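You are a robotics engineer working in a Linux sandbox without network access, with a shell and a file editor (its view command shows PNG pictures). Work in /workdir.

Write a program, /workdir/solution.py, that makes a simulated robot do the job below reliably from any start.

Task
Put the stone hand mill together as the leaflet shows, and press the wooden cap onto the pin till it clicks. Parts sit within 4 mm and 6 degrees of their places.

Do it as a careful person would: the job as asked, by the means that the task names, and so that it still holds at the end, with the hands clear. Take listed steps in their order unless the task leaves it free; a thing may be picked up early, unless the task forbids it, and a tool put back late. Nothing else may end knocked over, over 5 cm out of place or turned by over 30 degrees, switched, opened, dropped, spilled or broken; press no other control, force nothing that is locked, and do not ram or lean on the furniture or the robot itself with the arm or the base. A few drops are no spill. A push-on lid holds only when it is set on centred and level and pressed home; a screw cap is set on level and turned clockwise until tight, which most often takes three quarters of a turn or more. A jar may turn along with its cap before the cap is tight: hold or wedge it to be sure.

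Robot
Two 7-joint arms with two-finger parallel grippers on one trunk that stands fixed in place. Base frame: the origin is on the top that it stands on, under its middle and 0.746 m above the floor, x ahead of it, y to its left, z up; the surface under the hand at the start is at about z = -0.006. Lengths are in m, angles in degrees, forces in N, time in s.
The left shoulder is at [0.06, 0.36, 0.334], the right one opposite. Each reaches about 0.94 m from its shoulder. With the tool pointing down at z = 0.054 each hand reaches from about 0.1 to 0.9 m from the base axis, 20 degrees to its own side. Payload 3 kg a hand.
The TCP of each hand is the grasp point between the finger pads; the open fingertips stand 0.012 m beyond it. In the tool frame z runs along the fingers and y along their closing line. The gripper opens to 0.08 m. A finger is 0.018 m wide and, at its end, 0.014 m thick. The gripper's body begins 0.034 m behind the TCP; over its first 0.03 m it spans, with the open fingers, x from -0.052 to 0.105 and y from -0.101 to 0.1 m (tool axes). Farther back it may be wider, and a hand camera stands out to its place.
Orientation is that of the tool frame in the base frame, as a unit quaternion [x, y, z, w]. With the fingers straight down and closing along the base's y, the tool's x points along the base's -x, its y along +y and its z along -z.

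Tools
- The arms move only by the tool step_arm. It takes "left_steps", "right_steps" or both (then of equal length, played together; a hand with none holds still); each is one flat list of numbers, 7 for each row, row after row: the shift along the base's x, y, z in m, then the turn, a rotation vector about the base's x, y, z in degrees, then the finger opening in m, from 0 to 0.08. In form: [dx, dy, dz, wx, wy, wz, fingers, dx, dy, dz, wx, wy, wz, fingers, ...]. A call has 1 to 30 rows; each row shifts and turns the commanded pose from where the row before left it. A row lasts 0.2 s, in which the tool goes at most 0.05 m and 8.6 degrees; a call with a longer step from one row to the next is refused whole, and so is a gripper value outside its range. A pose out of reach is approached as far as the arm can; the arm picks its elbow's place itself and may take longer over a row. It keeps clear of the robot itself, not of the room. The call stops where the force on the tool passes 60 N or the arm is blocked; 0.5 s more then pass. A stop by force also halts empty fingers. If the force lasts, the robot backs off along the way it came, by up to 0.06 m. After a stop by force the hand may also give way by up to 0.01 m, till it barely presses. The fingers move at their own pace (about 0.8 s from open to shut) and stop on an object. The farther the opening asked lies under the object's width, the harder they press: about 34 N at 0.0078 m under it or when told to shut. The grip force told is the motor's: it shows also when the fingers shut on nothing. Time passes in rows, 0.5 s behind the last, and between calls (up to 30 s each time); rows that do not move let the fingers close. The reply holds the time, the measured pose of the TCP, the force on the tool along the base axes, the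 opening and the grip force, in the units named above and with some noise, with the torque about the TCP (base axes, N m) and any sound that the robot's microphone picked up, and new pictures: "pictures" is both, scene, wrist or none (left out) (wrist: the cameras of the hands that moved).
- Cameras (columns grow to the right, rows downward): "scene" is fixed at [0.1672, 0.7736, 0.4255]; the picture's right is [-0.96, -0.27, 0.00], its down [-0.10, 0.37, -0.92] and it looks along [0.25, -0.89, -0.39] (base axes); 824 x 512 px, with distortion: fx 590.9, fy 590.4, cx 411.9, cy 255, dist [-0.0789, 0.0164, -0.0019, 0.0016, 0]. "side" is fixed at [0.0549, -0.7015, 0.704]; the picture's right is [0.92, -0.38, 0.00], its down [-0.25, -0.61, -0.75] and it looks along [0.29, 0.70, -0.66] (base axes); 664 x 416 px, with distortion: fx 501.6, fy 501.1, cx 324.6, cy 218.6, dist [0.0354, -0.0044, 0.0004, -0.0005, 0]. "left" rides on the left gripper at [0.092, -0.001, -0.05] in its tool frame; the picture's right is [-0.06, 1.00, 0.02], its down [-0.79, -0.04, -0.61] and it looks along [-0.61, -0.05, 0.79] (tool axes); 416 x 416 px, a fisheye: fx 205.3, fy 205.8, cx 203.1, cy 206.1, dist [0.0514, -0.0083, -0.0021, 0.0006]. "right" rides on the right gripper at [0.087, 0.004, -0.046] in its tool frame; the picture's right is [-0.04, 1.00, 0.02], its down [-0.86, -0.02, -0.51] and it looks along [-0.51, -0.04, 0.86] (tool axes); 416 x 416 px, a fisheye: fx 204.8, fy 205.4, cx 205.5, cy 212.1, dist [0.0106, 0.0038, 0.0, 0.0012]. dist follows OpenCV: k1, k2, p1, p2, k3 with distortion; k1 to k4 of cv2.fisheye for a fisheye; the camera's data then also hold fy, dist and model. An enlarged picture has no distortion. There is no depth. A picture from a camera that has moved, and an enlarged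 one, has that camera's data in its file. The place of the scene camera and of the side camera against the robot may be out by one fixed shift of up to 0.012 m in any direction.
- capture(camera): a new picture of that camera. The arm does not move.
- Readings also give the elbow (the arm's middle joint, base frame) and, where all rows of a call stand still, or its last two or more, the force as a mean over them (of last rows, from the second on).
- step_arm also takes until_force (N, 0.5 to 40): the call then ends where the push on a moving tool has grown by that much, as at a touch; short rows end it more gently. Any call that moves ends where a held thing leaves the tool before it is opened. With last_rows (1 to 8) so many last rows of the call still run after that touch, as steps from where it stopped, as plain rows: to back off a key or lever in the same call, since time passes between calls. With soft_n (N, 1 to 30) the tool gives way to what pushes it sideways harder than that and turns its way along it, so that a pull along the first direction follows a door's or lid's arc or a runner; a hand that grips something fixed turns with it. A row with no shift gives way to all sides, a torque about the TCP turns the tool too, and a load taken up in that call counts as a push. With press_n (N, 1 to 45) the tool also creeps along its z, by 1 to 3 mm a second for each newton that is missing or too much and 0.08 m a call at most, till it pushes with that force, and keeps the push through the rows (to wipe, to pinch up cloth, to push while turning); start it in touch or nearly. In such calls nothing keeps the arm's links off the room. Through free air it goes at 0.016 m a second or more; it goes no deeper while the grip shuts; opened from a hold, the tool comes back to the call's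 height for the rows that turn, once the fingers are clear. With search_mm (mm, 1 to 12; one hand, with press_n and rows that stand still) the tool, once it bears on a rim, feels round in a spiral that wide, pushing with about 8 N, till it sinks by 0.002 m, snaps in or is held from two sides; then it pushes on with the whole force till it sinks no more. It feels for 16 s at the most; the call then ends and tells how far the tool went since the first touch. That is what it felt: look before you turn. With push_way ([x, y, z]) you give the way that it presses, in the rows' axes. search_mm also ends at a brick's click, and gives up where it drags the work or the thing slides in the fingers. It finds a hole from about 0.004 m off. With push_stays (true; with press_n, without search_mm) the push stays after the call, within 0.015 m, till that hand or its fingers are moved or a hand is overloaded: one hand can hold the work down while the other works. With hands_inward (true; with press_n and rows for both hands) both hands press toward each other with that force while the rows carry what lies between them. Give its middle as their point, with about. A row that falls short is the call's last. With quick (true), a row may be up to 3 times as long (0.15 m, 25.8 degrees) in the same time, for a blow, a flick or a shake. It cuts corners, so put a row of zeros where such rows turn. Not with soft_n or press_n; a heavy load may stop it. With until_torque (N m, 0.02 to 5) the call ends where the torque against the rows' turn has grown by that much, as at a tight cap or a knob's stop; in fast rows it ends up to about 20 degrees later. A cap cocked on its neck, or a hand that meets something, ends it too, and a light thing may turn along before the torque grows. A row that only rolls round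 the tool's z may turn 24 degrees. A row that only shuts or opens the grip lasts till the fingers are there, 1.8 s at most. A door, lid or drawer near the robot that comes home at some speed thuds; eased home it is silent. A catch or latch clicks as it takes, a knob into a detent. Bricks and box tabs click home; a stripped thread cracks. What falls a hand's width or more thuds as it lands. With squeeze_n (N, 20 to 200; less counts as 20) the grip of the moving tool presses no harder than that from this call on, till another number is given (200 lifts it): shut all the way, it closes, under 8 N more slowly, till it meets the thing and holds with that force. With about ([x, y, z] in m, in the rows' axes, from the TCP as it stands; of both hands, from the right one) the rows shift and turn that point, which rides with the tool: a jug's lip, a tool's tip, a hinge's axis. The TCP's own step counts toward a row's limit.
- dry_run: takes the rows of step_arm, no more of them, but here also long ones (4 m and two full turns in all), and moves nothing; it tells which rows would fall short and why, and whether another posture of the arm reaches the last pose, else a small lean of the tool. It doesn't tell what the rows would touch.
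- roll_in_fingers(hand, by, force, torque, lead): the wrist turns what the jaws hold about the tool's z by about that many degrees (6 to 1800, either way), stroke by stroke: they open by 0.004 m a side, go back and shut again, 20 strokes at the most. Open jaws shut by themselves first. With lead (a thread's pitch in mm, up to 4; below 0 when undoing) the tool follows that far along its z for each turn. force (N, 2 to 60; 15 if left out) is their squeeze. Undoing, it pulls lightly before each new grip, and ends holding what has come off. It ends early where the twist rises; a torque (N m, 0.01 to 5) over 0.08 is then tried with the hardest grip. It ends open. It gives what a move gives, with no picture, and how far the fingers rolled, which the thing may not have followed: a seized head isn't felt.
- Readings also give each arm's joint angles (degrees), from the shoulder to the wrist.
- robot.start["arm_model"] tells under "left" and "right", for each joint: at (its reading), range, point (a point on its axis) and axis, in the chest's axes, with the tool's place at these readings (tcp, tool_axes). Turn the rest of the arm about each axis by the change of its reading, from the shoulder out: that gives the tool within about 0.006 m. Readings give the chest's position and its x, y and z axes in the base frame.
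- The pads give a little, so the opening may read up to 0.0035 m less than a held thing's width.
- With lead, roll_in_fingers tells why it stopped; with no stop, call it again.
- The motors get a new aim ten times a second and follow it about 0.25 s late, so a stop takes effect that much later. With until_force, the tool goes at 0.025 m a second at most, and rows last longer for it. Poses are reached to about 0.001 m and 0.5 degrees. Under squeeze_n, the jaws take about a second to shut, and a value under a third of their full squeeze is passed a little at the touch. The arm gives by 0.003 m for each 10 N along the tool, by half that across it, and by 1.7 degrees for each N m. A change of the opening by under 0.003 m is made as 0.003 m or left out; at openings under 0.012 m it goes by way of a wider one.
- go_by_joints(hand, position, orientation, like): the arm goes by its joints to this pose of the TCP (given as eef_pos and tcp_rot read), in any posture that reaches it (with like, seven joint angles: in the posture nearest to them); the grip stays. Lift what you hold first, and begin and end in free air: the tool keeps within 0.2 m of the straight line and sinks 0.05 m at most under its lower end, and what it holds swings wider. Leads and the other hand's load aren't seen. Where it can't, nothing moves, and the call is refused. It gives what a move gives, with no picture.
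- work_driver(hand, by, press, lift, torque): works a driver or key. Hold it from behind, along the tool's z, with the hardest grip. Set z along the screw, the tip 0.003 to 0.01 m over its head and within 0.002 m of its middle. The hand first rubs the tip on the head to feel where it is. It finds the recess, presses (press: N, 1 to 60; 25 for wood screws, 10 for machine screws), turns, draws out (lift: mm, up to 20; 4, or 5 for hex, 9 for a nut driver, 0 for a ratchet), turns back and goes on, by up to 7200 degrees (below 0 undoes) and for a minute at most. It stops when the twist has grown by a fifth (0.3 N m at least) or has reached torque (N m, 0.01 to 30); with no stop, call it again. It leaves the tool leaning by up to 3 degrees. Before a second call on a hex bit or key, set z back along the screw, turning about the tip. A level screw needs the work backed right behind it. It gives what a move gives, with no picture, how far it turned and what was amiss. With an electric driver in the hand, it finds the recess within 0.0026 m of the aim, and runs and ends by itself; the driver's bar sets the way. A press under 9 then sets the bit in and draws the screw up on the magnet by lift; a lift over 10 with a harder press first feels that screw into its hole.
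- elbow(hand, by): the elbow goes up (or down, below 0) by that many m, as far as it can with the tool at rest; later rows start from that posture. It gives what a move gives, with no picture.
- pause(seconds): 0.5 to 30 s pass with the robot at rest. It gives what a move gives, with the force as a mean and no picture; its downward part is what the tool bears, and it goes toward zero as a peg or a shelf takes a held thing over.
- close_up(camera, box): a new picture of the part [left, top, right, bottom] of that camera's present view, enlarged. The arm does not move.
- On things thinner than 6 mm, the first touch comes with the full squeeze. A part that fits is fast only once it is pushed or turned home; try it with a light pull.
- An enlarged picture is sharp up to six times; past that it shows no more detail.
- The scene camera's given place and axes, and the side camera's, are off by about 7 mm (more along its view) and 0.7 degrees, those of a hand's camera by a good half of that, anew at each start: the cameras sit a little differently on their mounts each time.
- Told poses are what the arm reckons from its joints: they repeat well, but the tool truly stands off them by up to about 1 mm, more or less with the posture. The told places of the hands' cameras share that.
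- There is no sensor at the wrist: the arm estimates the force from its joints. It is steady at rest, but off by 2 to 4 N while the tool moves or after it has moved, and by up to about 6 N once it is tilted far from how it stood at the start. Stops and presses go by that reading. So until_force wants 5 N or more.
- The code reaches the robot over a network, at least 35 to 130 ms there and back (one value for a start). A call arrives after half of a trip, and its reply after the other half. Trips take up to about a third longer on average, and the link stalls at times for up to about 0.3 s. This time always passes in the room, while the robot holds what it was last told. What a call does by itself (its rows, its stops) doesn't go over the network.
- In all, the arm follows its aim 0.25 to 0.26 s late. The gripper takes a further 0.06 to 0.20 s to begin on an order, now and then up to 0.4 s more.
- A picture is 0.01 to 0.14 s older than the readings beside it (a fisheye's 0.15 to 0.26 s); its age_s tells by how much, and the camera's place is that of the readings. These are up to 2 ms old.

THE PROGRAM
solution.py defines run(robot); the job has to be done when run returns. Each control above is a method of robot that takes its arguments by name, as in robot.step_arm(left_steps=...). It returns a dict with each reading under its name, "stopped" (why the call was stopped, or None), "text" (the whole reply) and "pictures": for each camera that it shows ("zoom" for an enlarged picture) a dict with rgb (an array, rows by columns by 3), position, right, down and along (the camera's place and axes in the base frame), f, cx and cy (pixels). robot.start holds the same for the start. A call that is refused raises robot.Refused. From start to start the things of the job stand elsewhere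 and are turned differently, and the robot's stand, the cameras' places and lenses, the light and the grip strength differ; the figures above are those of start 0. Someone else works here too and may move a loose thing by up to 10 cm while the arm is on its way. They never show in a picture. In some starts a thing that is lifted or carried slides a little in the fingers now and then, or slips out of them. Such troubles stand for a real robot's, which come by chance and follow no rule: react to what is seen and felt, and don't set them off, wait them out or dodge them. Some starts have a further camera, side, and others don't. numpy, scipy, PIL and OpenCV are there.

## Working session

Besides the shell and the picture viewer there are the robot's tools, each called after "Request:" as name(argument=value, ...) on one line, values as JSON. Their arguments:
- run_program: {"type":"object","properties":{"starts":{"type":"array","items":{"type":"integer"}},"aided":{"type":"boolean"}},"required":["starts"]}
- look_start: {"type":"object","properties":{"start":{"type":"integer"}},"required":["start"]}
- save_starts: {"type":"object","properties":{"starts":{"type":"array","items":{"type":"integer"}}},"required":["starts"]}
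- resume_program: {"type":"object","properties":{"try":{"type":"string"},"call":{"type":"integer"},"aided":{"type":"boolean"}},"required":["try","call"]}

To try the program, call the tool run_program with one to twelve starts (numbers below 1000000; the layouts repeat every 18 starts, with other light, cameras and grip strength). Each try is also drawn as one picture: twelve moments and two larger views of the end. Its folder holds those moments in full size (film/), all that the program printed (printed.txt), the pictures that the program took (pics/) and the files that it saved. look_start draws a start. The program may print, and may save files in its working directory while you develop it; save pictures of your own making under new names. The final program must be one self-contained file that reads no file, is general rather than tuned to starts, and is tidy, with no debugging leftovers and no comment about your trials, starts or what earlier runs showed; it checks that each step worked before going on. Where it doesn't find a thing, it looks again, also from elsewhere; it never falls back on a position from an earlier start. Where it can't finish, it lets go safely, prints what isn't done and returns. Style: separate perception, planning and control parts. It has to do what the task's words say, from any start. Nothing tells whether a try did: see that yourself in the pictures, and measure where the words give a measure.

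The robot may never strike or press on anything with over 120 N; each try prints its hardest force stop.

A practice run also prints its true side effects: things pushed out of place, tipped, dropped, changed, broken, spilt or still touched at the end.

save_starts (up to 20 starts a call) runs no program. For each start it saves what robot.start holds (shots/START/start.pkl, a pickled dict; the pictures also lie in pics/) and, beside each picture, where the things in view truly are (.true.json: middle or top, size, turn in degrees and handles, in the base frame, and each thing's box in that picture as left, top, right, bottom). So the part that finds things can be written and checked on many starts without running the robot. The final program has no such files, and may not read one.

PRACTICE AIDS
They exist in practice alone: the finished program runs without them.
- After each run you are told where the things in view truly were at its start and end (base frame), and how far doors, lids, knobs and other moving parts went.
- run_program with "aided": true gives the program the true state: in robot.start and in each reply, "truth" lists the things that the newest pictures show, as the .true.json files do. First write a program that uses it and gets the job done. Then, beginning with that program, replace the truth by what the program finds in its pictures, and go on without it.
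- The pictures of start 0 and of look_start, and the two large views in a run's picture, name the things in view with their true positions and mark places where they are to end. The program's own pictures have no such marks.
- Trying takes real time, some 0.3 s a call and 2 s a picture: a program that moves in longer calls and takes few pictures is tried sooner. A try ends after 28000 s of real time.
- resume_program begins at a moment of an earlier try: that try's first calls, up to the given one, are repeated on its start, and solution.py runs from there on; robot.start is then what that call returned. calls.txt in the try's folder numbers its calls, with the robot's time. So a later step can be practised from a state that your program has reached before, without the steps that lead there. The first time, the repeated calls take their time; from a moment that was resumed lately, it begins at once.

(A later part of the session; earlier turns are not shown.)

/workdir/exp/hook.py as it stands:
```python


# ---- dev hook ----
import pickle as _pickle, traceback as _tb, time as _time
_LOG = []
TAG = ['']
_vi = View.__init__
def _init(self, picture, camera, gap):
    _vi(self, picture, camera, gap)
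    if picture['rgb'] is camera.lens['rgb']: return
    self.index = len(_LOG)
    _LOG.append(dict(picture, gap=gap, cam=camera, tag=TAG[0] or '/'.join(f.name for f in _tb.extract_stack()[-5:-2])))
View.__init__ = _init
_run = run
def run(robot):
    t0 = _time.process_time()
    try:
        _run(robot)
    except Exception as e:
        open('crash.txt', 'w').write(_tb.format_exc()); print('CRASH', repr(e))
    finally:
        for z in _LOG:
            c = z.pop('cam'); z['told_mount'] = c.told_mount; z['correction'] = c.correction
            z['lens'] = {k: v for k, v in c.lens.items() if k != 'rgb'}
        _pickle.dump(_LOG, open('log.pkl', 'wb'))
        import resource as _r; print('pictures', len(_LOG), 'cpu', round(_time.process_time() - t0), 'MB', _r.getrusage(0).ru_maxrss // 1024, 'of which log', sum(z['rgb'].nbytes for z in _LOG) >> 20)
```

Request:
run_program(starts=[107,109,111,115,104,105,113,117,118,119], aided=true)

```text
start 107: the program ran to its end; ended at 1172 s after 629 calls; force stops 0; side effects: mill bridge was dropped, not set down; picture: runs/045_start107/film.png
truly, at the start (base frame, m): stone mill base middle [0.28, -0.225, 0.024], turned -115.0 degrees; steel pivot pin middle [0.309, -0.447, 0.037], turned -67.0 degrees; upper millstone middle [0.265, -0.006, 0.02], turned -155.0 degrees; wooden bridge middle [0.131, -0.567, 0.004], turned 137.0 degrees; wooden mill handle middle [0.374, -0.412, 0.041], turned -32.0 degrees; wooden pin cap middle [0.271, -0.552, 0.016], turned -45.0 degrees; hand mill leaflet middle [0.558, -0.29, 0.127], turned -90.0 degrees; beech socket board middle [0.268, -0.496, 0.007], turned -86.0 degrees
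truly, at the end (base frame, m): stone mill base middle [0.279, -0.224, 0.024], turned -116.0 degrees; steel pivot pin middle [0.28, -0.224, 0.061], turned 110.0 degrees; upper millstone middle [0.28, -0.223, 0.062], turned 133.0 degrees; wooden bridge middle [0.242, -0.112, 0.01], turned -172.0 degrees; wooden mill handle middle [0.374, -0.412, 0.041], turned -32.0 degrees; wooden pin cap middle [0.271, -0.552, 0.016], turned -45.0 degrees; hand mill leaflet middle [0.558, -0.29, 0.127], turned -90.0 degrees; square beech board middle [0.285, -0.004, 0.0], turned -97.0 degrees; beech socket board middle [0.268, -0.496, 0.007], turned -86.0 degrees
DROP pin 41
Trouble: dropped.
DROP bridge 76
Trouble: dropped.
Trouble: the fingers did not meet the bridge.
Trouble: the fingers did not meet the bridge.
Trouble: the fingers did not meet the bridge.
Trouble: there is no way to take hold of the bridge.
CRASH RuntimeError('gave up')
pictures 157 cpu 1212 MB 432 of which log 71

start 109: the program ran to its end; ended at 1541 s after 945 calls; force stops 0; side effects: none; picture: runs/045_start109/film.png
truly, at the start (base frame, m): stone mill base middle [0.354, 0.097, 0.028], turned -105.0 degrees; steel pivot pin middle [0.352, -0.1, 0.042], turned -15.0 degrees; upper millstone middle [0.339, 0.367, 0.025], turned -6.0 degrees; wooden bridge middle [0.427, -0.206, 0.014], turned -144.0 degrees; wooden mill handle middle [0.25, -0.26, 0.045], turned -156.0 degrees; wooden pin cap middle [0.191, -0.253, 0.01], turned -56.0 degrees; hand mill leaflet middle [0.584, 0.128, 0.132], turned -91.0 degrees; square beech board middle [0.328, 0.329, 0.005], turned -87.0 degrees; beech socket board middle [0.306, -0.143, 0.011], turned -92.0 degrees
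truly, at the end (base frame, m): stone mill base middle [0.354, 0.098, 0.028], turned -105.0 degrees; steel pivot pin middle [0.354, 0.097, 0.066], turned -25.0 degrees; upper millstone middle [0.354, 0.097, 0.066], turned 41.0 degrees; wooden bridge middle [0.354, 0.098, 0.08], turned -139.0 degrees; wooden mill handle middle [0.214, -0.434, 0.011], turned -61.0 degrees; wooden pin cap middle [0.354, 0.098, 0.102], turned -97.0 degrees; beech socket board middle [0.306, -0.143, 0.011], turned -92.0 degrees; hand mill leaflet middle [0.584, 0.128, 0.132], turned -91.0 degrees
DROP pin 51
Trouble: dropped.
DROP bridge 57
Trouble: dropped.
DROP cap 62
Trouble: dropped.
DROP handle 30
Trouble: dropped.
Trouble: the handle is not to be found.
CRASH RuntimeError('gave up')
pictures 276 cpu 436 MB 492 of which log 114

start 111: the program ran to its end; ended at 1427 s after 870 calls; force stops 0; side effects: none; picture: runs/045_start111/film.png
truly, at the start (base frame, m): stone mill base middle [0.247, 0.014, 0.026], turned -81.0 degrees; steel pivot pin middle [0.346, -0.182, 0.039], turned 23.0 degrees; upper millstone middle [0.316, 0.283, 0.022], turned -88.0 degrees; wooden bridge middle [0.238, -0.355, 0.013], turned 129.0 degrees; wooden mill handle middle [0.394, -0.202, 0.042], turned -150.0 degrees; wooden pin cap middle [0.399, -0.316, 0.008], turned -78.0 degrees; hand mill leaflet middle [0.544, 0.009, 0.131], turned -90.0 degrees; beech socket board middle [0.292, -0.252, 0.009], turned -89.0 degrees; square beech board middle [0.3, 0.255, 0.003], turned -96.0 degrees
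truly, at the end (base frame, m): stone mill base middle [0.247, 0.013, 0.026], turned -81.0 degrees; steel pivot pin middle [0.248, 0.013, 0.062], turned 146.0 degrees; upper millstone middle [0.247, 0.013, 0.062], turned -114.0 degrees; wooden bridge middle [0.247, 0.014, 0.075], turned -114.0 degrees; wooden mill handle middle [0.29, -0.006, 0.099], turned -155.0 degrees; wooden pin cap middle [0.247, 0.014, 0.095], turned -81.0 degrees
DROP pin 48
Trouble: dropped.
Trouble: the bridge is no longer where it was.
DROP bridge 53
Trouble: dropped.
DROP cap 61
Trouble: dropped.
DROP handle 62
Trouble: dropped.
Trouble: the left arm was stopped on its way.
The mill is assembled.
pictures 209 cpu 360 MB 360 of which log 102

start 115: the program ran to its end; ended at 1552 s after 867 calls; force stops 0; side effects: none; picture: runs/045_start115/film.png
truly, at the start (base frame, m): stone mill base middle [0.263, 0.066, 0.019], turned -112.0 degrees; steel pivot pin middle [0.278, -0.128, 0.033], turned 31.0 degrees; upper millstone middle [0.273, 0.354, 0.015], turned -180.0 degrees; wooden bridge middle [0.349, -0.1, 0.001], turned 98.0 degrees; wooden mill handle middle [0.237, -0.306, 0.036], turned 32.0 degrees; wooden pin cap middle [0.176, -0.109, 0.011], turned 7.0 degrees; hand mill leaflet middle [0.551, -0.003, 0.123], turned -96.0 degrees; square beech board middle [0.29, 0.33, -0.005], turned -99.0 degrees
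truly, at the end (base frame, m): stone mill base middle [0.263, 0.066, 0.019], turned -112.0 degrees; steel pivot pin middle [0.264, 0.065, 0.057], turned 15.0 degrees; upper millstone middle [0.264, 0.065, 0.057], turned -147.0 degrees; wooden bridge middle [0.263, 0.065, 0.071], turned -147.0 degrees; wooden mill handle middle [0.291, 0.023, 0.096], turned 101.0 degrees; wooden pin cap middle [0.264, 0.065, 0.091], turned 41.0 degrees
DROP pin 73
Trouble: dropped.
Trouble: the bridge is no longer where it was.
DROP bridge 50
Trouble: dropped.
DROP cap 30
Trouble: dropped.
DROP handle 30
Trouble: dropped.
The mill is assembled.
pictures 215 cpu 496 MB 453 of which log 100

start 104: the program ran to its end; ended at 1312 s after 789 calls; force stops 0; side effects: none; picture: runs/045_start104/film.png
truly, at the start (base frame, m): stone mill base middle [0.284, 0.018, 0.02], turned -97.0 degrees; steel pivot pin middle [0.301, -0.178, 0.034], turned -122.0 degrees; upper millstone middle [0.253, 0.27, 0.016], turned -62.0 degrees; wooden bridge middle [0.166, -0.21, 0.006], turned 35.0 degrees; wooden mill handle middle [0.42, -0.173, 0.037], turned -137.0 degrees; wooden pin cap middle [0.34, -0.21, 0.013], turned -100.0 degrees; hand mill leaflet middle [0.564, 0.022, 0.125], turned -89.0 degrees; square beech board middle [0.284, 0.235, -0.003], turned -75.0 degrees; beech socket board middle [0.288, -0.221, 0.004], turned -85.0 degrees
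truly, at the end (base frame, m): stone mill base middle [0.284, 0.017, 0.02], turned -97.0 degrees; steel pivot pin middle [0.284, 0.017, 0.057], turned -126.0 degrees; upper millstone middle [0.283, 0.017, 0.058], turned -127.0 degrees; wooden bridge middle [0.284, 0.017, 0.071], turned -127.0 degrees; wooden mill handle middle [0.322, -0.013, 0.096], turned -113.0 degrees; wooden pin cap middle [0.284, 0.017, 0.092], turned 9.0 degrees
Trouble: the pin slipped out of the fingers.
DROP bridge 61
Trouble: dropped.
DROP cap 69
Trouble: dropped.
DROP handle 32
Trouble: dropped.
Trouble: the stone is not where it was.
The mill is assembled.
pictures 200 cpu 332 MB 372 of which log 94

start 105: the program ran to its end; ended at 1735 s after 1004 calls; force stops 0; side effects: none; picture: runs/045_start105/film.png
truly, at the start (base frame, m): stone mill base middle [0.318, 0.037, 0.019], turned -92.0 degrees; steel pivot pin middle [0.336, -0.158, 0.032], turned -104.0 degrees; upper millstone middle [0.305, 0.274, 0.016], turned 29.0 degrees; wooden bridge middle [0.22, -0.158, 0.01], turned -71.0 degrees; wooden mill handle middle [0.247, -0.316, 0.035], turned -165.0 degrees; wooden pin cap middle [0.295, -0.125, 0.012], turned -145.0 degrees; square beech board middle [0.329, 0.248, -0.003], turned -82.0 degrees; hand mill leaflet middle [0.585, -0.014, 0.125], turned -84.0 degrees; beech socket board middle [0.308, -0.184, 0.004], turned -74.0 degrees
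truly, at the end (base frame, m): stone mill base middle [0.317, 0.038, 0.019], turned -92.0 degrees; steel pivot pin middle [0.317, 0.038, 0.055], turned -23.0 degrees; upper millstone middle [0.318, 0.037, 0.055], turned 56.0 degrees; wooden bridge middle [0.317, 0.037, 0.068], turned -124.0 degrees; wooden mill handle middle [0.28, 0.063, 0.091], turned 111.0 degrees; wooden pin cap middle [0.317, 0.038, 0.087], turned 26.0 degrees
DROP pin 39
Trouble: dropped.
Trouble: the fingers did not get down beside the pin.
DROP bridge 26
Trouble: dropped.
Trouble: the bridge slipped out of the fingers.
DROP cap 44
Trouble: dropped.
DROP handle 81
Trouble: dropped.
The mill is assembled.
pictures 225 cpu 445 MB 456 of which log 111

start 113: the program ran to its end; ended at 1991 s after 1215 calls; force stops 0; side effects: none; picture: runs/045_start113/film.png
truly, at the start (base frame, m): stone mill base middle [0.276, 0.0, 0.028], turned -98.0 degrees; steel pivot pin middle [0.331, -0.194, 0.043], turned 146.0 degrees; upper millstone middle [0.249, 0.266, 0.024], turned 150.0 degrees; wooden bridge middle [0.409, -0.35, 0.008], turned -91.0 degrees; wooden mill handle middle [0.42, -0.226, 0.046], turned 100.0 degrees; wooden pin cap middle [0.345, -0.364, 0.009], turned -66.0 degrees; hand mill leaflet middle [0.53, 0.037, 0.13], turned -83.0 degrees; beech socket board middle [0.287, -0.246, 0.01], turned -85.0 degrees; square beech board middle [0.264, 0.28, 0.002], turned -69.0 degrees
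truly, at the end (base frame, m): stone mill base middle [0.276, 0.0, 0.028], turned -98.0 degrees; steel pivot pin middle [0.276, 0.0, 0.068], turned 154.0 degrees; upper millstone middle [0.275, 0.0, 0.068], turned 67.0 degrees; wooden bridge middle [0.276, 0.0, 0.083], turned -113.0 degrees; wooden mill handle middle [0.226, 0.021, 0.11], turned 77.0 degrees; wooden pin cap middle [0.276, 0.0, 0.105], turned 28.0 degrees
DROP pin 76
Trouble: dropped.
Trouble: the bridge slipped out of the fingers.
Trouble: the bridge slipped out of the fingers.
Trouble: the bridge slipped out of the fingers.
Trouble: the bridge is no longer where it was.
DROP cap 85
Trouble: dropped.
DROP handle 45
Trouble: dropped.
Trouble: the handle slipped out of the fingers.
Trouble: the handle slipped out of the fingers.
The mill is assembled.
pictures 281 cpu 747 MB 483 of which log 137

start 117: the program ran to its end; ended at 1457 s after 823 calls; force stops 0; side effects: none; picture: runs/045_start117/film.png
truly, at the start (base frame, m): stone mill base middle [0.318, -0.003, 0.024], turned -79.0 degrees; steel pivot pin middle [0.367, -0.19, 0.039], turned 170.0 degrees; upper millstone middle [0.304, 0.253, 0.019], turned 149.0 degrees; wooden bridge middle [0.252, -0.366, 0.003], turned -167.0 degrees; wooden mill handle middle [0.393, -0.211, 0.053], turned -43.0 degrees; wooden pin cap middle [0.363, -0.377, 0.005], turned -162.0 degrees; hand mill leaflet middle [0.6, -0.007, 0.126], turned -91.0 degrees; beech socket board middle [0.315, -0.234, 0.006], turned -94.0 degrees
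truly, at the end (base frame, m): stone mill base middle [0.319, -0.003, 0.024], turned -79.0 degrees; steel pivot pin middle [0.319, -0.003, 0.065], turned 73.0 degrees; upper millstone middle [0.318, -0.003, 0.065], turned 61.0 degrees; wooden bridge middle [0.319, -0.003, 0.08], turned 61.0 degrees; wooden mill handle middle [0.393, -0.211, 0.053], turned -43.0 degrees; wooden pin cap middle [0.212, -0.565, 0.007], turned -40.0 degrees; beech socket board middle [0.315, -0.234, 0.006], turned -94.0 degrees; hand mill leaflet middle [0.6, -0.007, 0.126], turned -91.0 degrees; square beech board middle [0.282, 0.261, -0.002], turned -111.0 degrees
DROP pin 77
Trouble: dropped.
Trouble: the bridge slipped out of the fingers.
DROP cap 64
Trouble: dropped.
Trouble: the cap is not to be found.
Trouble: there is no way to take hold of the cap.
CRASH RuntimeError('gave up')
pictures 236 cpu 508 MB 474 of which log 100

start 118: the program ran to its end; ended at 1306 s after 718 calls; force stops 0; side effects: none; picture: runs/045_start118/film.png
truly, at the start (base frame, m): stone mill base middle [0.312, -0.088, 0.026], turned -93.0 degrees; steel pivot pin middle [0.363, -0.264, 0.04], turned 126.0 degrees; upper millstone middle [0.358, 0.152, 0.021], turned -26.0 degrees; wooden bridge middle [0.316, -0.463, 0.006], turned -32.0 degrees; wooden mill handle middle [0.177, -0.253, 0.009], turned 74.0 degrees; wooden pin cap middle [0.387, -0.323, 0.018], turned -103.0 degrees; hand mill leaflet middle [0.603, -0.1, 0.129], turned -100.0 degrees; beech socket board middle [0.313, -0.307, 0.009], turned -95.0 degrees; square beech board middle [0.322, 0.14, 0.001], turned -96.0 degrees
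truly, at the end (base frame, m): stone mill base middle [0.312, -0.088, 0.026], turned -93.0 degrees; steel pivot pin middle [0.312, -0.088, 0.065], turned -88.0 degrees; upper millstone middle [0.311, -0.089, 0.065], turned -75.0 degrees; wooden bridge middle [0.312, -0.089, 0.08], turned 106.0 degrees; wooden mill handle middle [0.177, -0.253, 0.009], turned 74.0 degrees; wooden pin cap middle [0.525, -0.317, 0.01], turned 7.0 degrees; beech socket board middle [0.313, -0.307, 0.009], turned -95.0 degrees; square beech board middle [0.322, 0.14, 0.001], turned -96.0 degrees; hand mill leaflet middle [0.603, -0.1, 0.129], turned -100.0 degrees
DROP pin 80
Trouble: dropped.
DROP bridge 22
Trouble: dropped.
DROP cap 77
Trouble: dropped.
Trouble: the cap is not to be found.
Trouble: there is no way to take hold of the cap.
CRASH RuntimeError('gave up')
pictures 217 cpu 460 MB 467 of which log 88

start 119: the program ran to its end; ended at 1612 s after 936 calls; force stops 0; side effects: none; picture: runs/045_start119/film.png
truly, at the start (base frame, m): stone mill base middle [0.294, 0.01, 0.023], turned -90.0 degrees; steel pivot pin middle [0.416, -0.241, 0.037], turned -62.0 degrees; upper millstone middle [0.301, 0.272, 0.019], turned -49.0 degrees; wooden bridge middle [0.42, -0.406, 0.009], turned -91.0 degrees; wooden mill handle middle [0.356, -0.317, 0.051], turned 125.0 degrees; wooden pin cap middle [0.199, -0.291, 0.005], turned 81.0 degrees; hand mill leaflet middle [0.604, -0.012, 0.126], turned -90.0 degrees; beech socket board middle [0.356, -0.268, 0.006], turned -111.0 degrees
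truly, at the end (base frame, m): stone mill base middle [0.294, 0.009, 0.023], turned -90.0 degrees; steel pivot pin middle [0.294, 0.01, 0.062], turned -42.0 degrees; upper millstone middle [0.294, 0.009, 0.062], turned -106.0 degrees; wooden bridge middle [0.295, 0.01, 0.077], turned -106.0 degrees; wooden mill handle middle [0.344, -0.005, 0.102], turned -32.0 degrees; wooden pin cap middle [0.294, 0.01, 0.098], turned -19.0 degrees
DROP pin 27
Trouble: dropped.
DROP bridge 65
Trouble: dropped.
Trouble: the bridge is no longer where it was.
DROP cap 74
Trouble: dropped.
DROP handle 21
Trouble: dropped.
Trouble: the handle cannot be made out in the fingers.
The mill is assembled.
pictures 223 cpu 450 MB 368 of which log 109
```

```bash
cd /workdir && ls && wc -l src/*.py && cat build.sh && ls runs | tail -15
```

```text
build.sh
ed.py
exp
mont.py
pics
runs
shots
solution.py
src
start0
tmp
tools_truth.py
   431 src/a_geometry.py
   331 src/b_perception.py
   109 src/c_finding.py
   680 src/d_planning.py
   358 src/e_control.py
   295 src/f_task.py
  2204 total
#!/bin/bash
# build.sh            -> final solution.py
# build.sh dev [x.py] -> with logging hook (and an experiment's run())
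cd /workdir
python3 - "$@" <<'PY'
import sys,glob
parts=[open(f).read().strip('\n') for f in sorted(glob.glob('src/*.py'))]
s='\n\n\n'.join(parts)+'\n'
if len(sys.argv)>1:
    for f in sys.argv[2:]: s+=open(f).read()
    s+=open('exp/hook.py').read()
open('solution.py','w').write(s)
compile(s,'solution.py','exec')
print(s.count('\n'),'lines')
PY
040_start115
041_start106
042_start106
043_start100
044_start101
045_start104
045_start105
045_start107
045_start109
045_start111
045_start113
045_start115
045_start117
045_start118
045_start119
```

```bash
cd /workdir && cat src/e_*.py
```

```text
# ======================================================================================
# Control
# ======================================================================================

ROW_TIME = 0.2
MOST_ROWS = 30
HOVER = 0.035
FREE_SPEED, CARRY_SPEED, NEAR_SPEED, TOUCH_SPEED = 0.2, 0.12, 0.04, 0.008

# What each arm looks for at first on its half of the table; what is missed is sought on both halves.
FIRST_SOUGHT = {"left": ["stone"], "right": ["handle", "bridge", "pin", "cap"]}


class Trouble(Exception):
    """Something did not go as planned."""


def paced(path, speed):
    """Poses along the path, one for each row, that start and end gently."""
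    turn_speed = min(38, 320 * speed)
    legs = [max(length(origin(b) - origin(a)) / speed, length(turn_between(a, b)) / turn_speed, 1e-6)
            for a, b in zip(path, path[1:])]
    times = np.cumsum([0, *legs])
    ramp = int(np.ceil(speed / NEAR_SPEED))
    count = int(np.ceil(times[-1] / ROW_TIME)) + ramp - 1
    steps = np.minimum(np.minimum(np.arange(count), np.arange(count)[::-1]) + 1, ramp)
    poses = []
    for place in np.interp(np.cumsum(steps) / steps.sum() * times[-1], times, np.arange(len(path))):
        i = min(int(place), len(path) - 2)
        poses.append(blend(path[i], path[i + 1], place - i))
    return poses


class Arm:
    """One arm with its gripper and camera.

    pose is measured, command is the pose that it hunts round; load is the held part, in the tool frame."""

    def __init__(self, robot, side):
        self.robot, self.side = robot, side
        self.heard_click = False
        self.read(robot.start)
        self.command, self.opening = self.pose, WIDE_OPEN
        self.load, self.load_gap = None, 0.0
        self.camera = HandCamera(robot.capture(camera=side)["pictures"][side], self.pose)
        model = robot.start["arm_model"][side]
        self.limb = Limb(np.add(robot.start["chest position"], model["point"][0]), model, self.camera)

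    def read(self, reply):
        self.pose = shift(reply[f"{self.side}_eef_pos"])
        self.pose[:3, :3] = Rotation.from_quat(reply[f"{self.side}_tcp_rot"]).as_matrix()
        self.gap = reply[f"{self.side}_finger_gap"]
        self.posture = np.array(reply[f"{self.side}_joint angles"])
        self.reply = reply

    def give_up(self, pose, why):
        """Note that the pose is not to be tried again, and raise the trouble."""
        self.limb.barred.append(pose)
        raise Trouble(why)

    def steps(self, poses):
        return {f"{self.side}_steps": [float(value) for a, b in zip([self.command, *poses], poses)
                                       for value in (*(origin(b) - origin(a)), *turn_between(a, b), self.opening)]}

    def order(self, control, goal, **arguments):
        """Give the robot an order that is to bring the hand to the goal, and take in its reply."""
        self.read(control(**arguments))
        self.heard_click |= bool(re.search(r"heard:.*(snap|click)", self.reply["text"]))
        on_course = goal is not None and not self.reply["stopped"] and self.is_at(goal, 2 * MM)
        self.command = blend(goal, self.pose, 0.35) if on_course else self.pose
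        if self.load and self.gap < self.load_gap / 2:
            kind, self.load = self.load.kind, None
            raise Trouble(f"the {kind} slipped out of the fingers")

    def play(self, poses, **options):
        self.order(self.robot.step_arm, None if "press_n" in options else poses[-1], **self.steps(poses), **options)

    def swing(self, postures):
        """Go through the postures by the joints, or by rows where that is refused. Tells whether the way was free."""
        for posture in joint_line(postures, 45):
            pose = self.limb.tool(posture)
            try:
                self.order(self.robot.go_by_joints, pose, hand=self.side, position=origin(pose).tolist(),
                           orientation=Rotation.from_matrix(pose[:3, :3]).as_quat().tolist(), like=posture.tolist())
            except self.robot.Refused:
                self.follow([self.limb.tool(step) for step in joint_line([self.posture, posture], 5)], CARRY_SPEED)
            if self.reply["stopped"] or not self.is_at(pose, 0.01):
                return False
        return True

    def follow(self, path, speed, **options):
        """Go along the path. Tells whether the arm came to its end without being stopped."""
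        poses = paced([self.command, *path], speed)
        for first in range(0, len(poses), MOST_ROWS):
            self.play(poses[first:first + MOST_ROWS], **options)
            if self.reply["stopped"]:
                return False
        return True

    def is_at(self, pose, tolerance):
        return (length(origin(pose) - origin(self.pose)) < tolerance
                and length(turn_between(self.pose, pose)) < tolerance / MM)

    def approach(self, pose, speed):
        return self.is_at(pose, 2 * MM) or self.follow([pose], speed)

    def glide(self, pose):
        """Make a short move through free air."""
        if not self.follow([pose], NEAR_SPEED):
            raise Trouble(f"the {self.side} arm was stopped")

    def creep(self, path, force=8):
        """Go slowly along the path, till something is touched. Tells whether the way was free."""
        return self.follow(path, TOUCH_SPEED, until_force=force)

    def rise(self, height, speed=NEAR_SPEED):
        """Go straight up. After a push the arm first has to unbend, and so it may take two goes."""
        goal = shift(height * Z) @ self.command
        if self.follow([goal], speed) and not self.is_at(goal, 2 * MM):
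            self.follow([goal], speed)

    def stay(self, rows, **options):
        self.play([self.command] * rows, **options)

    def set_fingers(self, opening):
        if opening != self.opening:
            self.opening = min(opening, WIDE_OPEN)
            self.stay(2)

    def carried(self):
        """Points on the fingers and their load, in the tool frame."""
        fingers = finger_points(round(max(self.gap, self.opening), 3))
        return np.concatenate([fingers, self.load.surface()]) if self.load else fingers

    def come_to_rest(self):
        """Wait till the hand stands still: a picture is older than the pose that is told with it."""
        for _ in range(5):
            before = self.pose
            self.read(self.robot.pause(seconds=0.5))
            if self.is_at(before, 0.25 * MM):
                return

    def look(self, points=None, margin=0.01):
        """The camera's whole picture, or an enlarged one of the points."""
        self.come_to_rest()
        if points is None:
            picture = self.robot.capture(camera=self.side)["pictures"][self.side]
        else:
            box = self.camera.frame(self.pose, points, margin)
            picture = self.robot.close_up(camera=self.side, box=box)["pictures"]["zoom"]
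        return View(picture, self.camera, self.gap)


class Crew:
    """The two arms: one works while the other waits high above the table."""

    def __init__(self, robot):
        self.arms = {side: Arm(robot, side) for side in ("right", "left")}
        self.limbs = {side: arm.limb for side, arm in self.arms.items()}
        self.scene = Scene([limb.shoulder for limb in self.limbs.values()],
                           np.mean([arm.pose[1, 3] for arm in self.arms.values()]))
        self.working = None

    def heard_click(self):
        return any(arm.heard_click for arm in self.arms.values())

    def raise_hands(self):
        for arm in self.arms.values():
            points = apply(arm.pose, np.concatenate([arm.limb.body(arm.posture), arm.carried()]))
            arm.approach(shift(max(self.scene.free_height - points[:, 2].min(), 0) * Z) @ arm.pose, CARRY_SPEED)

    def move(self, arm, goal, sink=0.0):
        """Take the arm to a pose in free air, from which it is to sink further. Tells whether there was a way."""
        speed, points = CARRY_SPEED if arm.load else FREE_SPEED, np.concatenate([arm.limb.hand, arm.carried()])
        sideways = length((apply(goal, points) - apply(arm.pose, points))[:, :2]).max()
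        if sideways < 0.045 and goal[2, 3] > arm.pose[2, 3] - 0.01:
            free = arm.follow([goal], speed)
        else:
            postures = crossing(self.scene, arm.limb, arm.posture, goal, arm.carried(), sink)
            if postures is None:
                return False
            arm.limb.barred.append(goal)
            free = (arm.approach(arm.limb.tool(postures[0]), speed) and arm.swing([arm.posture, *postures[1:]])
                    and arm.approach(goal, speed))
            arm.limb.barred.pop()
        if not free or not arm.is_at(goal, 5 * MM):
            arm.give_up(goal, f"the {arm.side} arm was stopped on its way")
        return True

    def park(self, arm):
        """Take the arm up and out of the other's way."""
        spot = arm.limb.shoulder + 0.25 * Z
        spot[1] = np.clip(spot[1], self.scene.midline - 0.39, self.scene.midline + 0.39)
        for ahead in (0.38, 0.34, 0.42):
            pose = shift(spot + ahead * X) @ FINGERS_DOWN
            if arm.is_at(pose, 5 * MM) or self.move(arm, pose):
                return

    def call(self, arm):
        if self.working is not arm:
            self.park(next(other for other in self.arms.values() if other is not arm))
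            self.working = arm

    def travel(self, arm, goal, sink=0.0):
        self.call(arm)
        return self.move(arm, goal, sink)

    def nearest_first(self, point):
        """The arms in the order in which they suit a place, with a liking for the one at work."""
        return sorted(self.arms.values(),
                      key=lambda arm: max(length((point - arm.limb.shoulder)[:2]), 0.58) - 0.02 * (arm is self.working))


class Scout:
    """Carries the cameras about and keeps the scene up to date."""

    def __init__(self, crew):
        self.crew, self.scene = crew, crew.scene
        self.surveys = itertools.count()

    def aim(self, arm, target, distance, twist, pitch, rise=0.25):
        arm.set_fingers(WIDE_OPEN)
        poses = viewpoints(self.scene, arm.limb, target, distance, twist, pitch, rise)
        return any(self.crew.travel(arm, pose) for pose in itertools.islice(poses, 4))

    def calibrate(self, arm, height_known):
        """Calibrate the arm's camera on the base. Returns the views and the height of the base's face."""
        face, mirror = self.scene.things["base"].on_axis(BED_HEIGHT), np.sign(arm.limb.shoulder[1])
        wishes = [(0.25, 0, 0), (0.16, 70, 0), (0.17, 0, 28), (0.19, 0, -20), (0.16, -60, 0), (0.17, -120, 10)]
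        views = [arm.look(face[None], 0.085) for distance, twist, pitch in wishes
                 if self.aim(arm, face, distance, mirror * twist, pitch)]
        height = calibrate(arm.camera, views, face, 0.047, height_known) if len(views) >= 4 else None
        if height is None:
            raise Trouble(f"the {arm.side} camera's views of the base do not agree")
        return views, height

    def find_base(self, arm):
        """Find the base and the leaflet from above, and take the mill's size and the table's height."""
        scene, views = self.scene, []
        for offsets in ((0.12, -0.12), (-0.3, 0, 0.3)):
            views += [arm.look() for offset in offsets
                      if self.aim(arm, np.array([0.3, scene.midline + offset, scene.table]), 0.42, 0, 15)]
            found = overview(views, scene.spots())
            if found:
                break
        else:
            raise Trouble("the base and the leaflet are not to be seen")
        scene.add(*found)
        scene.midline = scene.things["base"].middle[1]
        close, height = self.calibrate(arm, False)
        scene.table = height - BED_HEIGHT * MM
        scene.add(*overview(views, scene.spots()))
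        base = measure_base(np.array([*scene.things["base"].middle[:2], height]), close)
        if base.score < RECOGNISED:
            raise Trouble("the base could not be measured")
        scene.add(base)
        scene.table, scene.scale = base.pose[2, 3], base.scale

    def survey(self, arm):
        """Pictures of the arm's half of the table; each survey is taken from somewhat other places."""
        base, mirror = origin(self.scene.things["base"].pose), np.sign(arm.limb.shoulder[1])
        nudge = 0.025 * np.sin(next(self.surveys) // 2 * np.array([2.1, 4.2, 0]))
        offsets = [(-0.05, 0.05), (0.06, 0.05), (0.06, 0.2), (-0.05, 0.2), (-0.05, 0.35), (0.06, 0.35)]
        return [arm.look() for x, y in offsets
                if self.aim(arm, np.array([base[0] + x, self.scene.midline + mirror * y, base[2]]) + nudge,
                            0.28, 0, 20)]

    def close_views(self, subjects, margin):
        """For each subject, given as points: its enlarged pictures from two sides or more."""
        target, sides = (subjects[0].min(0) + subjects[0].max(0)) / 2, []
        for arm, twists in itertools.product(self.crew.nearest_first(target), [(75, 0, -75), (125, 38, -38, -125)]):
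            way = -1 if (arm.posture * arm.limb.signs)[6] > 0 else 1
            sides += [[arm.look(points, margin) for points in subjects] for twist in twists
                      if self.aim(arm, target, 0.17, way * twist, 0, 0.08)]
            if len(sides) >= 2:
                return list(zip(*sides))
        return [() for _ in subjects]

    def inspect(self, guess):
        """What a close look shows where a thing is thought to be."""
        return identify(guess, self.close_views([guess.surface()], 0.014)[0], self.scene.others(guess.kind))

    def search(self, kind, views):
        """Look closely at the likeliest places that a survey shows. Tells whether the thing was found."""
        scene, found = self.scene, []
        spots = scene.spots() if kind == "base" else scene.resting_spots()
        for guess in candidates(kind, [scene.scale], spots, views, scene.others(kind), 4):
            found = best_first([*found, self.inspect(guess)])
            if found[0].score > CERTAIN:
                break
        if not found or found[0].score < RECOGNISED:
            return False
        scene.add(found[0])
        return True

    def look_over(self, arm, kinds):
        """Survey the arm's half of the table for its board and these things. Tells whether all were found."""
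        scene, views = self.scene, self.survey(arm)
        outward = (scene.spots()[:, 1] - scene.midline) * np.sign(arm.limb.shoulder[1])
        half = scene.spots()[(0 < outward) & (outward < WORK_HALF_WIDTH - BOARD_SIZE[1] / 2 * MM)]
        scene.add(*find_board(views, half, scene.scale, scene.others("board", "rack")))
        return all([self.search(kind, views) for kind in kinds])

    def take_stock(self):
        """Calibrate both cameras and find the things on the table."""
        first, second = sorted(self.crew.arms.values(), key=lambda arm: abs(arm.limb.shoulder[1] - self.scene.midline))
        self.find_base(first)
        self.look_over(first, FIRST_SOUGHT[first.side])
        self.calibrate(second, True)
        self.look_over(second, FIRST_SOUGHT[second.side])
        for arm in (second, first):
            missing = [kind for kind in SEATS if kind not in self.scene.things]
            if missing:
                self.look_over(arm, missing)

    def locate(self, kind):
        """Find a thing afresh: where it was last seen, or else anywhere on the table."""
        scene = self.scene
        last = scene.things.get(kind)
        if last:
            seen = self.inspect(last)
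            if seen.score > (RECOGNISED if length(seen.middle - last.middle) < 8 * MM else CERTAIN):
                scene.add(seen)
                return
        if kind != "base":
            scene.things.pop(kind, None)
        near = last.middle if last else origin(self.crew.working.pose)
        for arm in sorted(self.crew.arms.values(), key=lambda arm: (scene.midline - near[1]) * arm.limb.shoulder[1]):
            if self.look_over(arm, [kind]):
                return
        raise Trouble(f"the {kind} is not to be found")

    def review(self):
        """Measure the base and the parts on it afresh; a part that is no longer there is sought."""
        def stayed(thing, seen, least):
            return seen.score > (least if length(seen.middle - thing.middle) < 2 * MM else RECOGNISED)

        scene = self.scene
        base, bed = scene.things["base"], Thing("stone", scene.seat("stone"), scene.scale)
        hidden = ["pin"] if scene.is_seated("pin") and scene.is_seated("stone") else []
        mounted = [thing for thing in scene.others(*hidden) if thing.kind in SEATS and scene.is_over_bed(thing)]
        small = [thing for thing in mounted if thing.kind in ("pin", "cap")]
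        mill = np.concatenate([thing.surface() for thing in [bed, *mounted]])
        views, *details = self.close_views([mill, *(thing.surface() for thing in small)], 0.025)
        seen = refine(base, views, scene.others("base"))
        if not stayed(base, seen, FAINT):
            self.locate("base")
            moved = shift(scene.things["base"].middle - base.middle)
            scene.add(*(scene.things[kind].moved(moved) for kind in hidden), *(thing.moved(moved) for thing in mounted))
            raise Trouble("the base has moved")
        scene.add(seen)
        scene.add(*(scene.things[kind].at(scene.seat(kind)) for kind in hidden))
        for thing in sorted(mounted, key=lambda thing: -thing.middle[2]):
            seen = refine(thing, dict(zip(small, details)).get(thing, views), scene.others(thing.kind))
            if stayed(thing, seen, STILL_THERE):
                scene.add(seen)
            else:
                self.locate(thing.kind)
```

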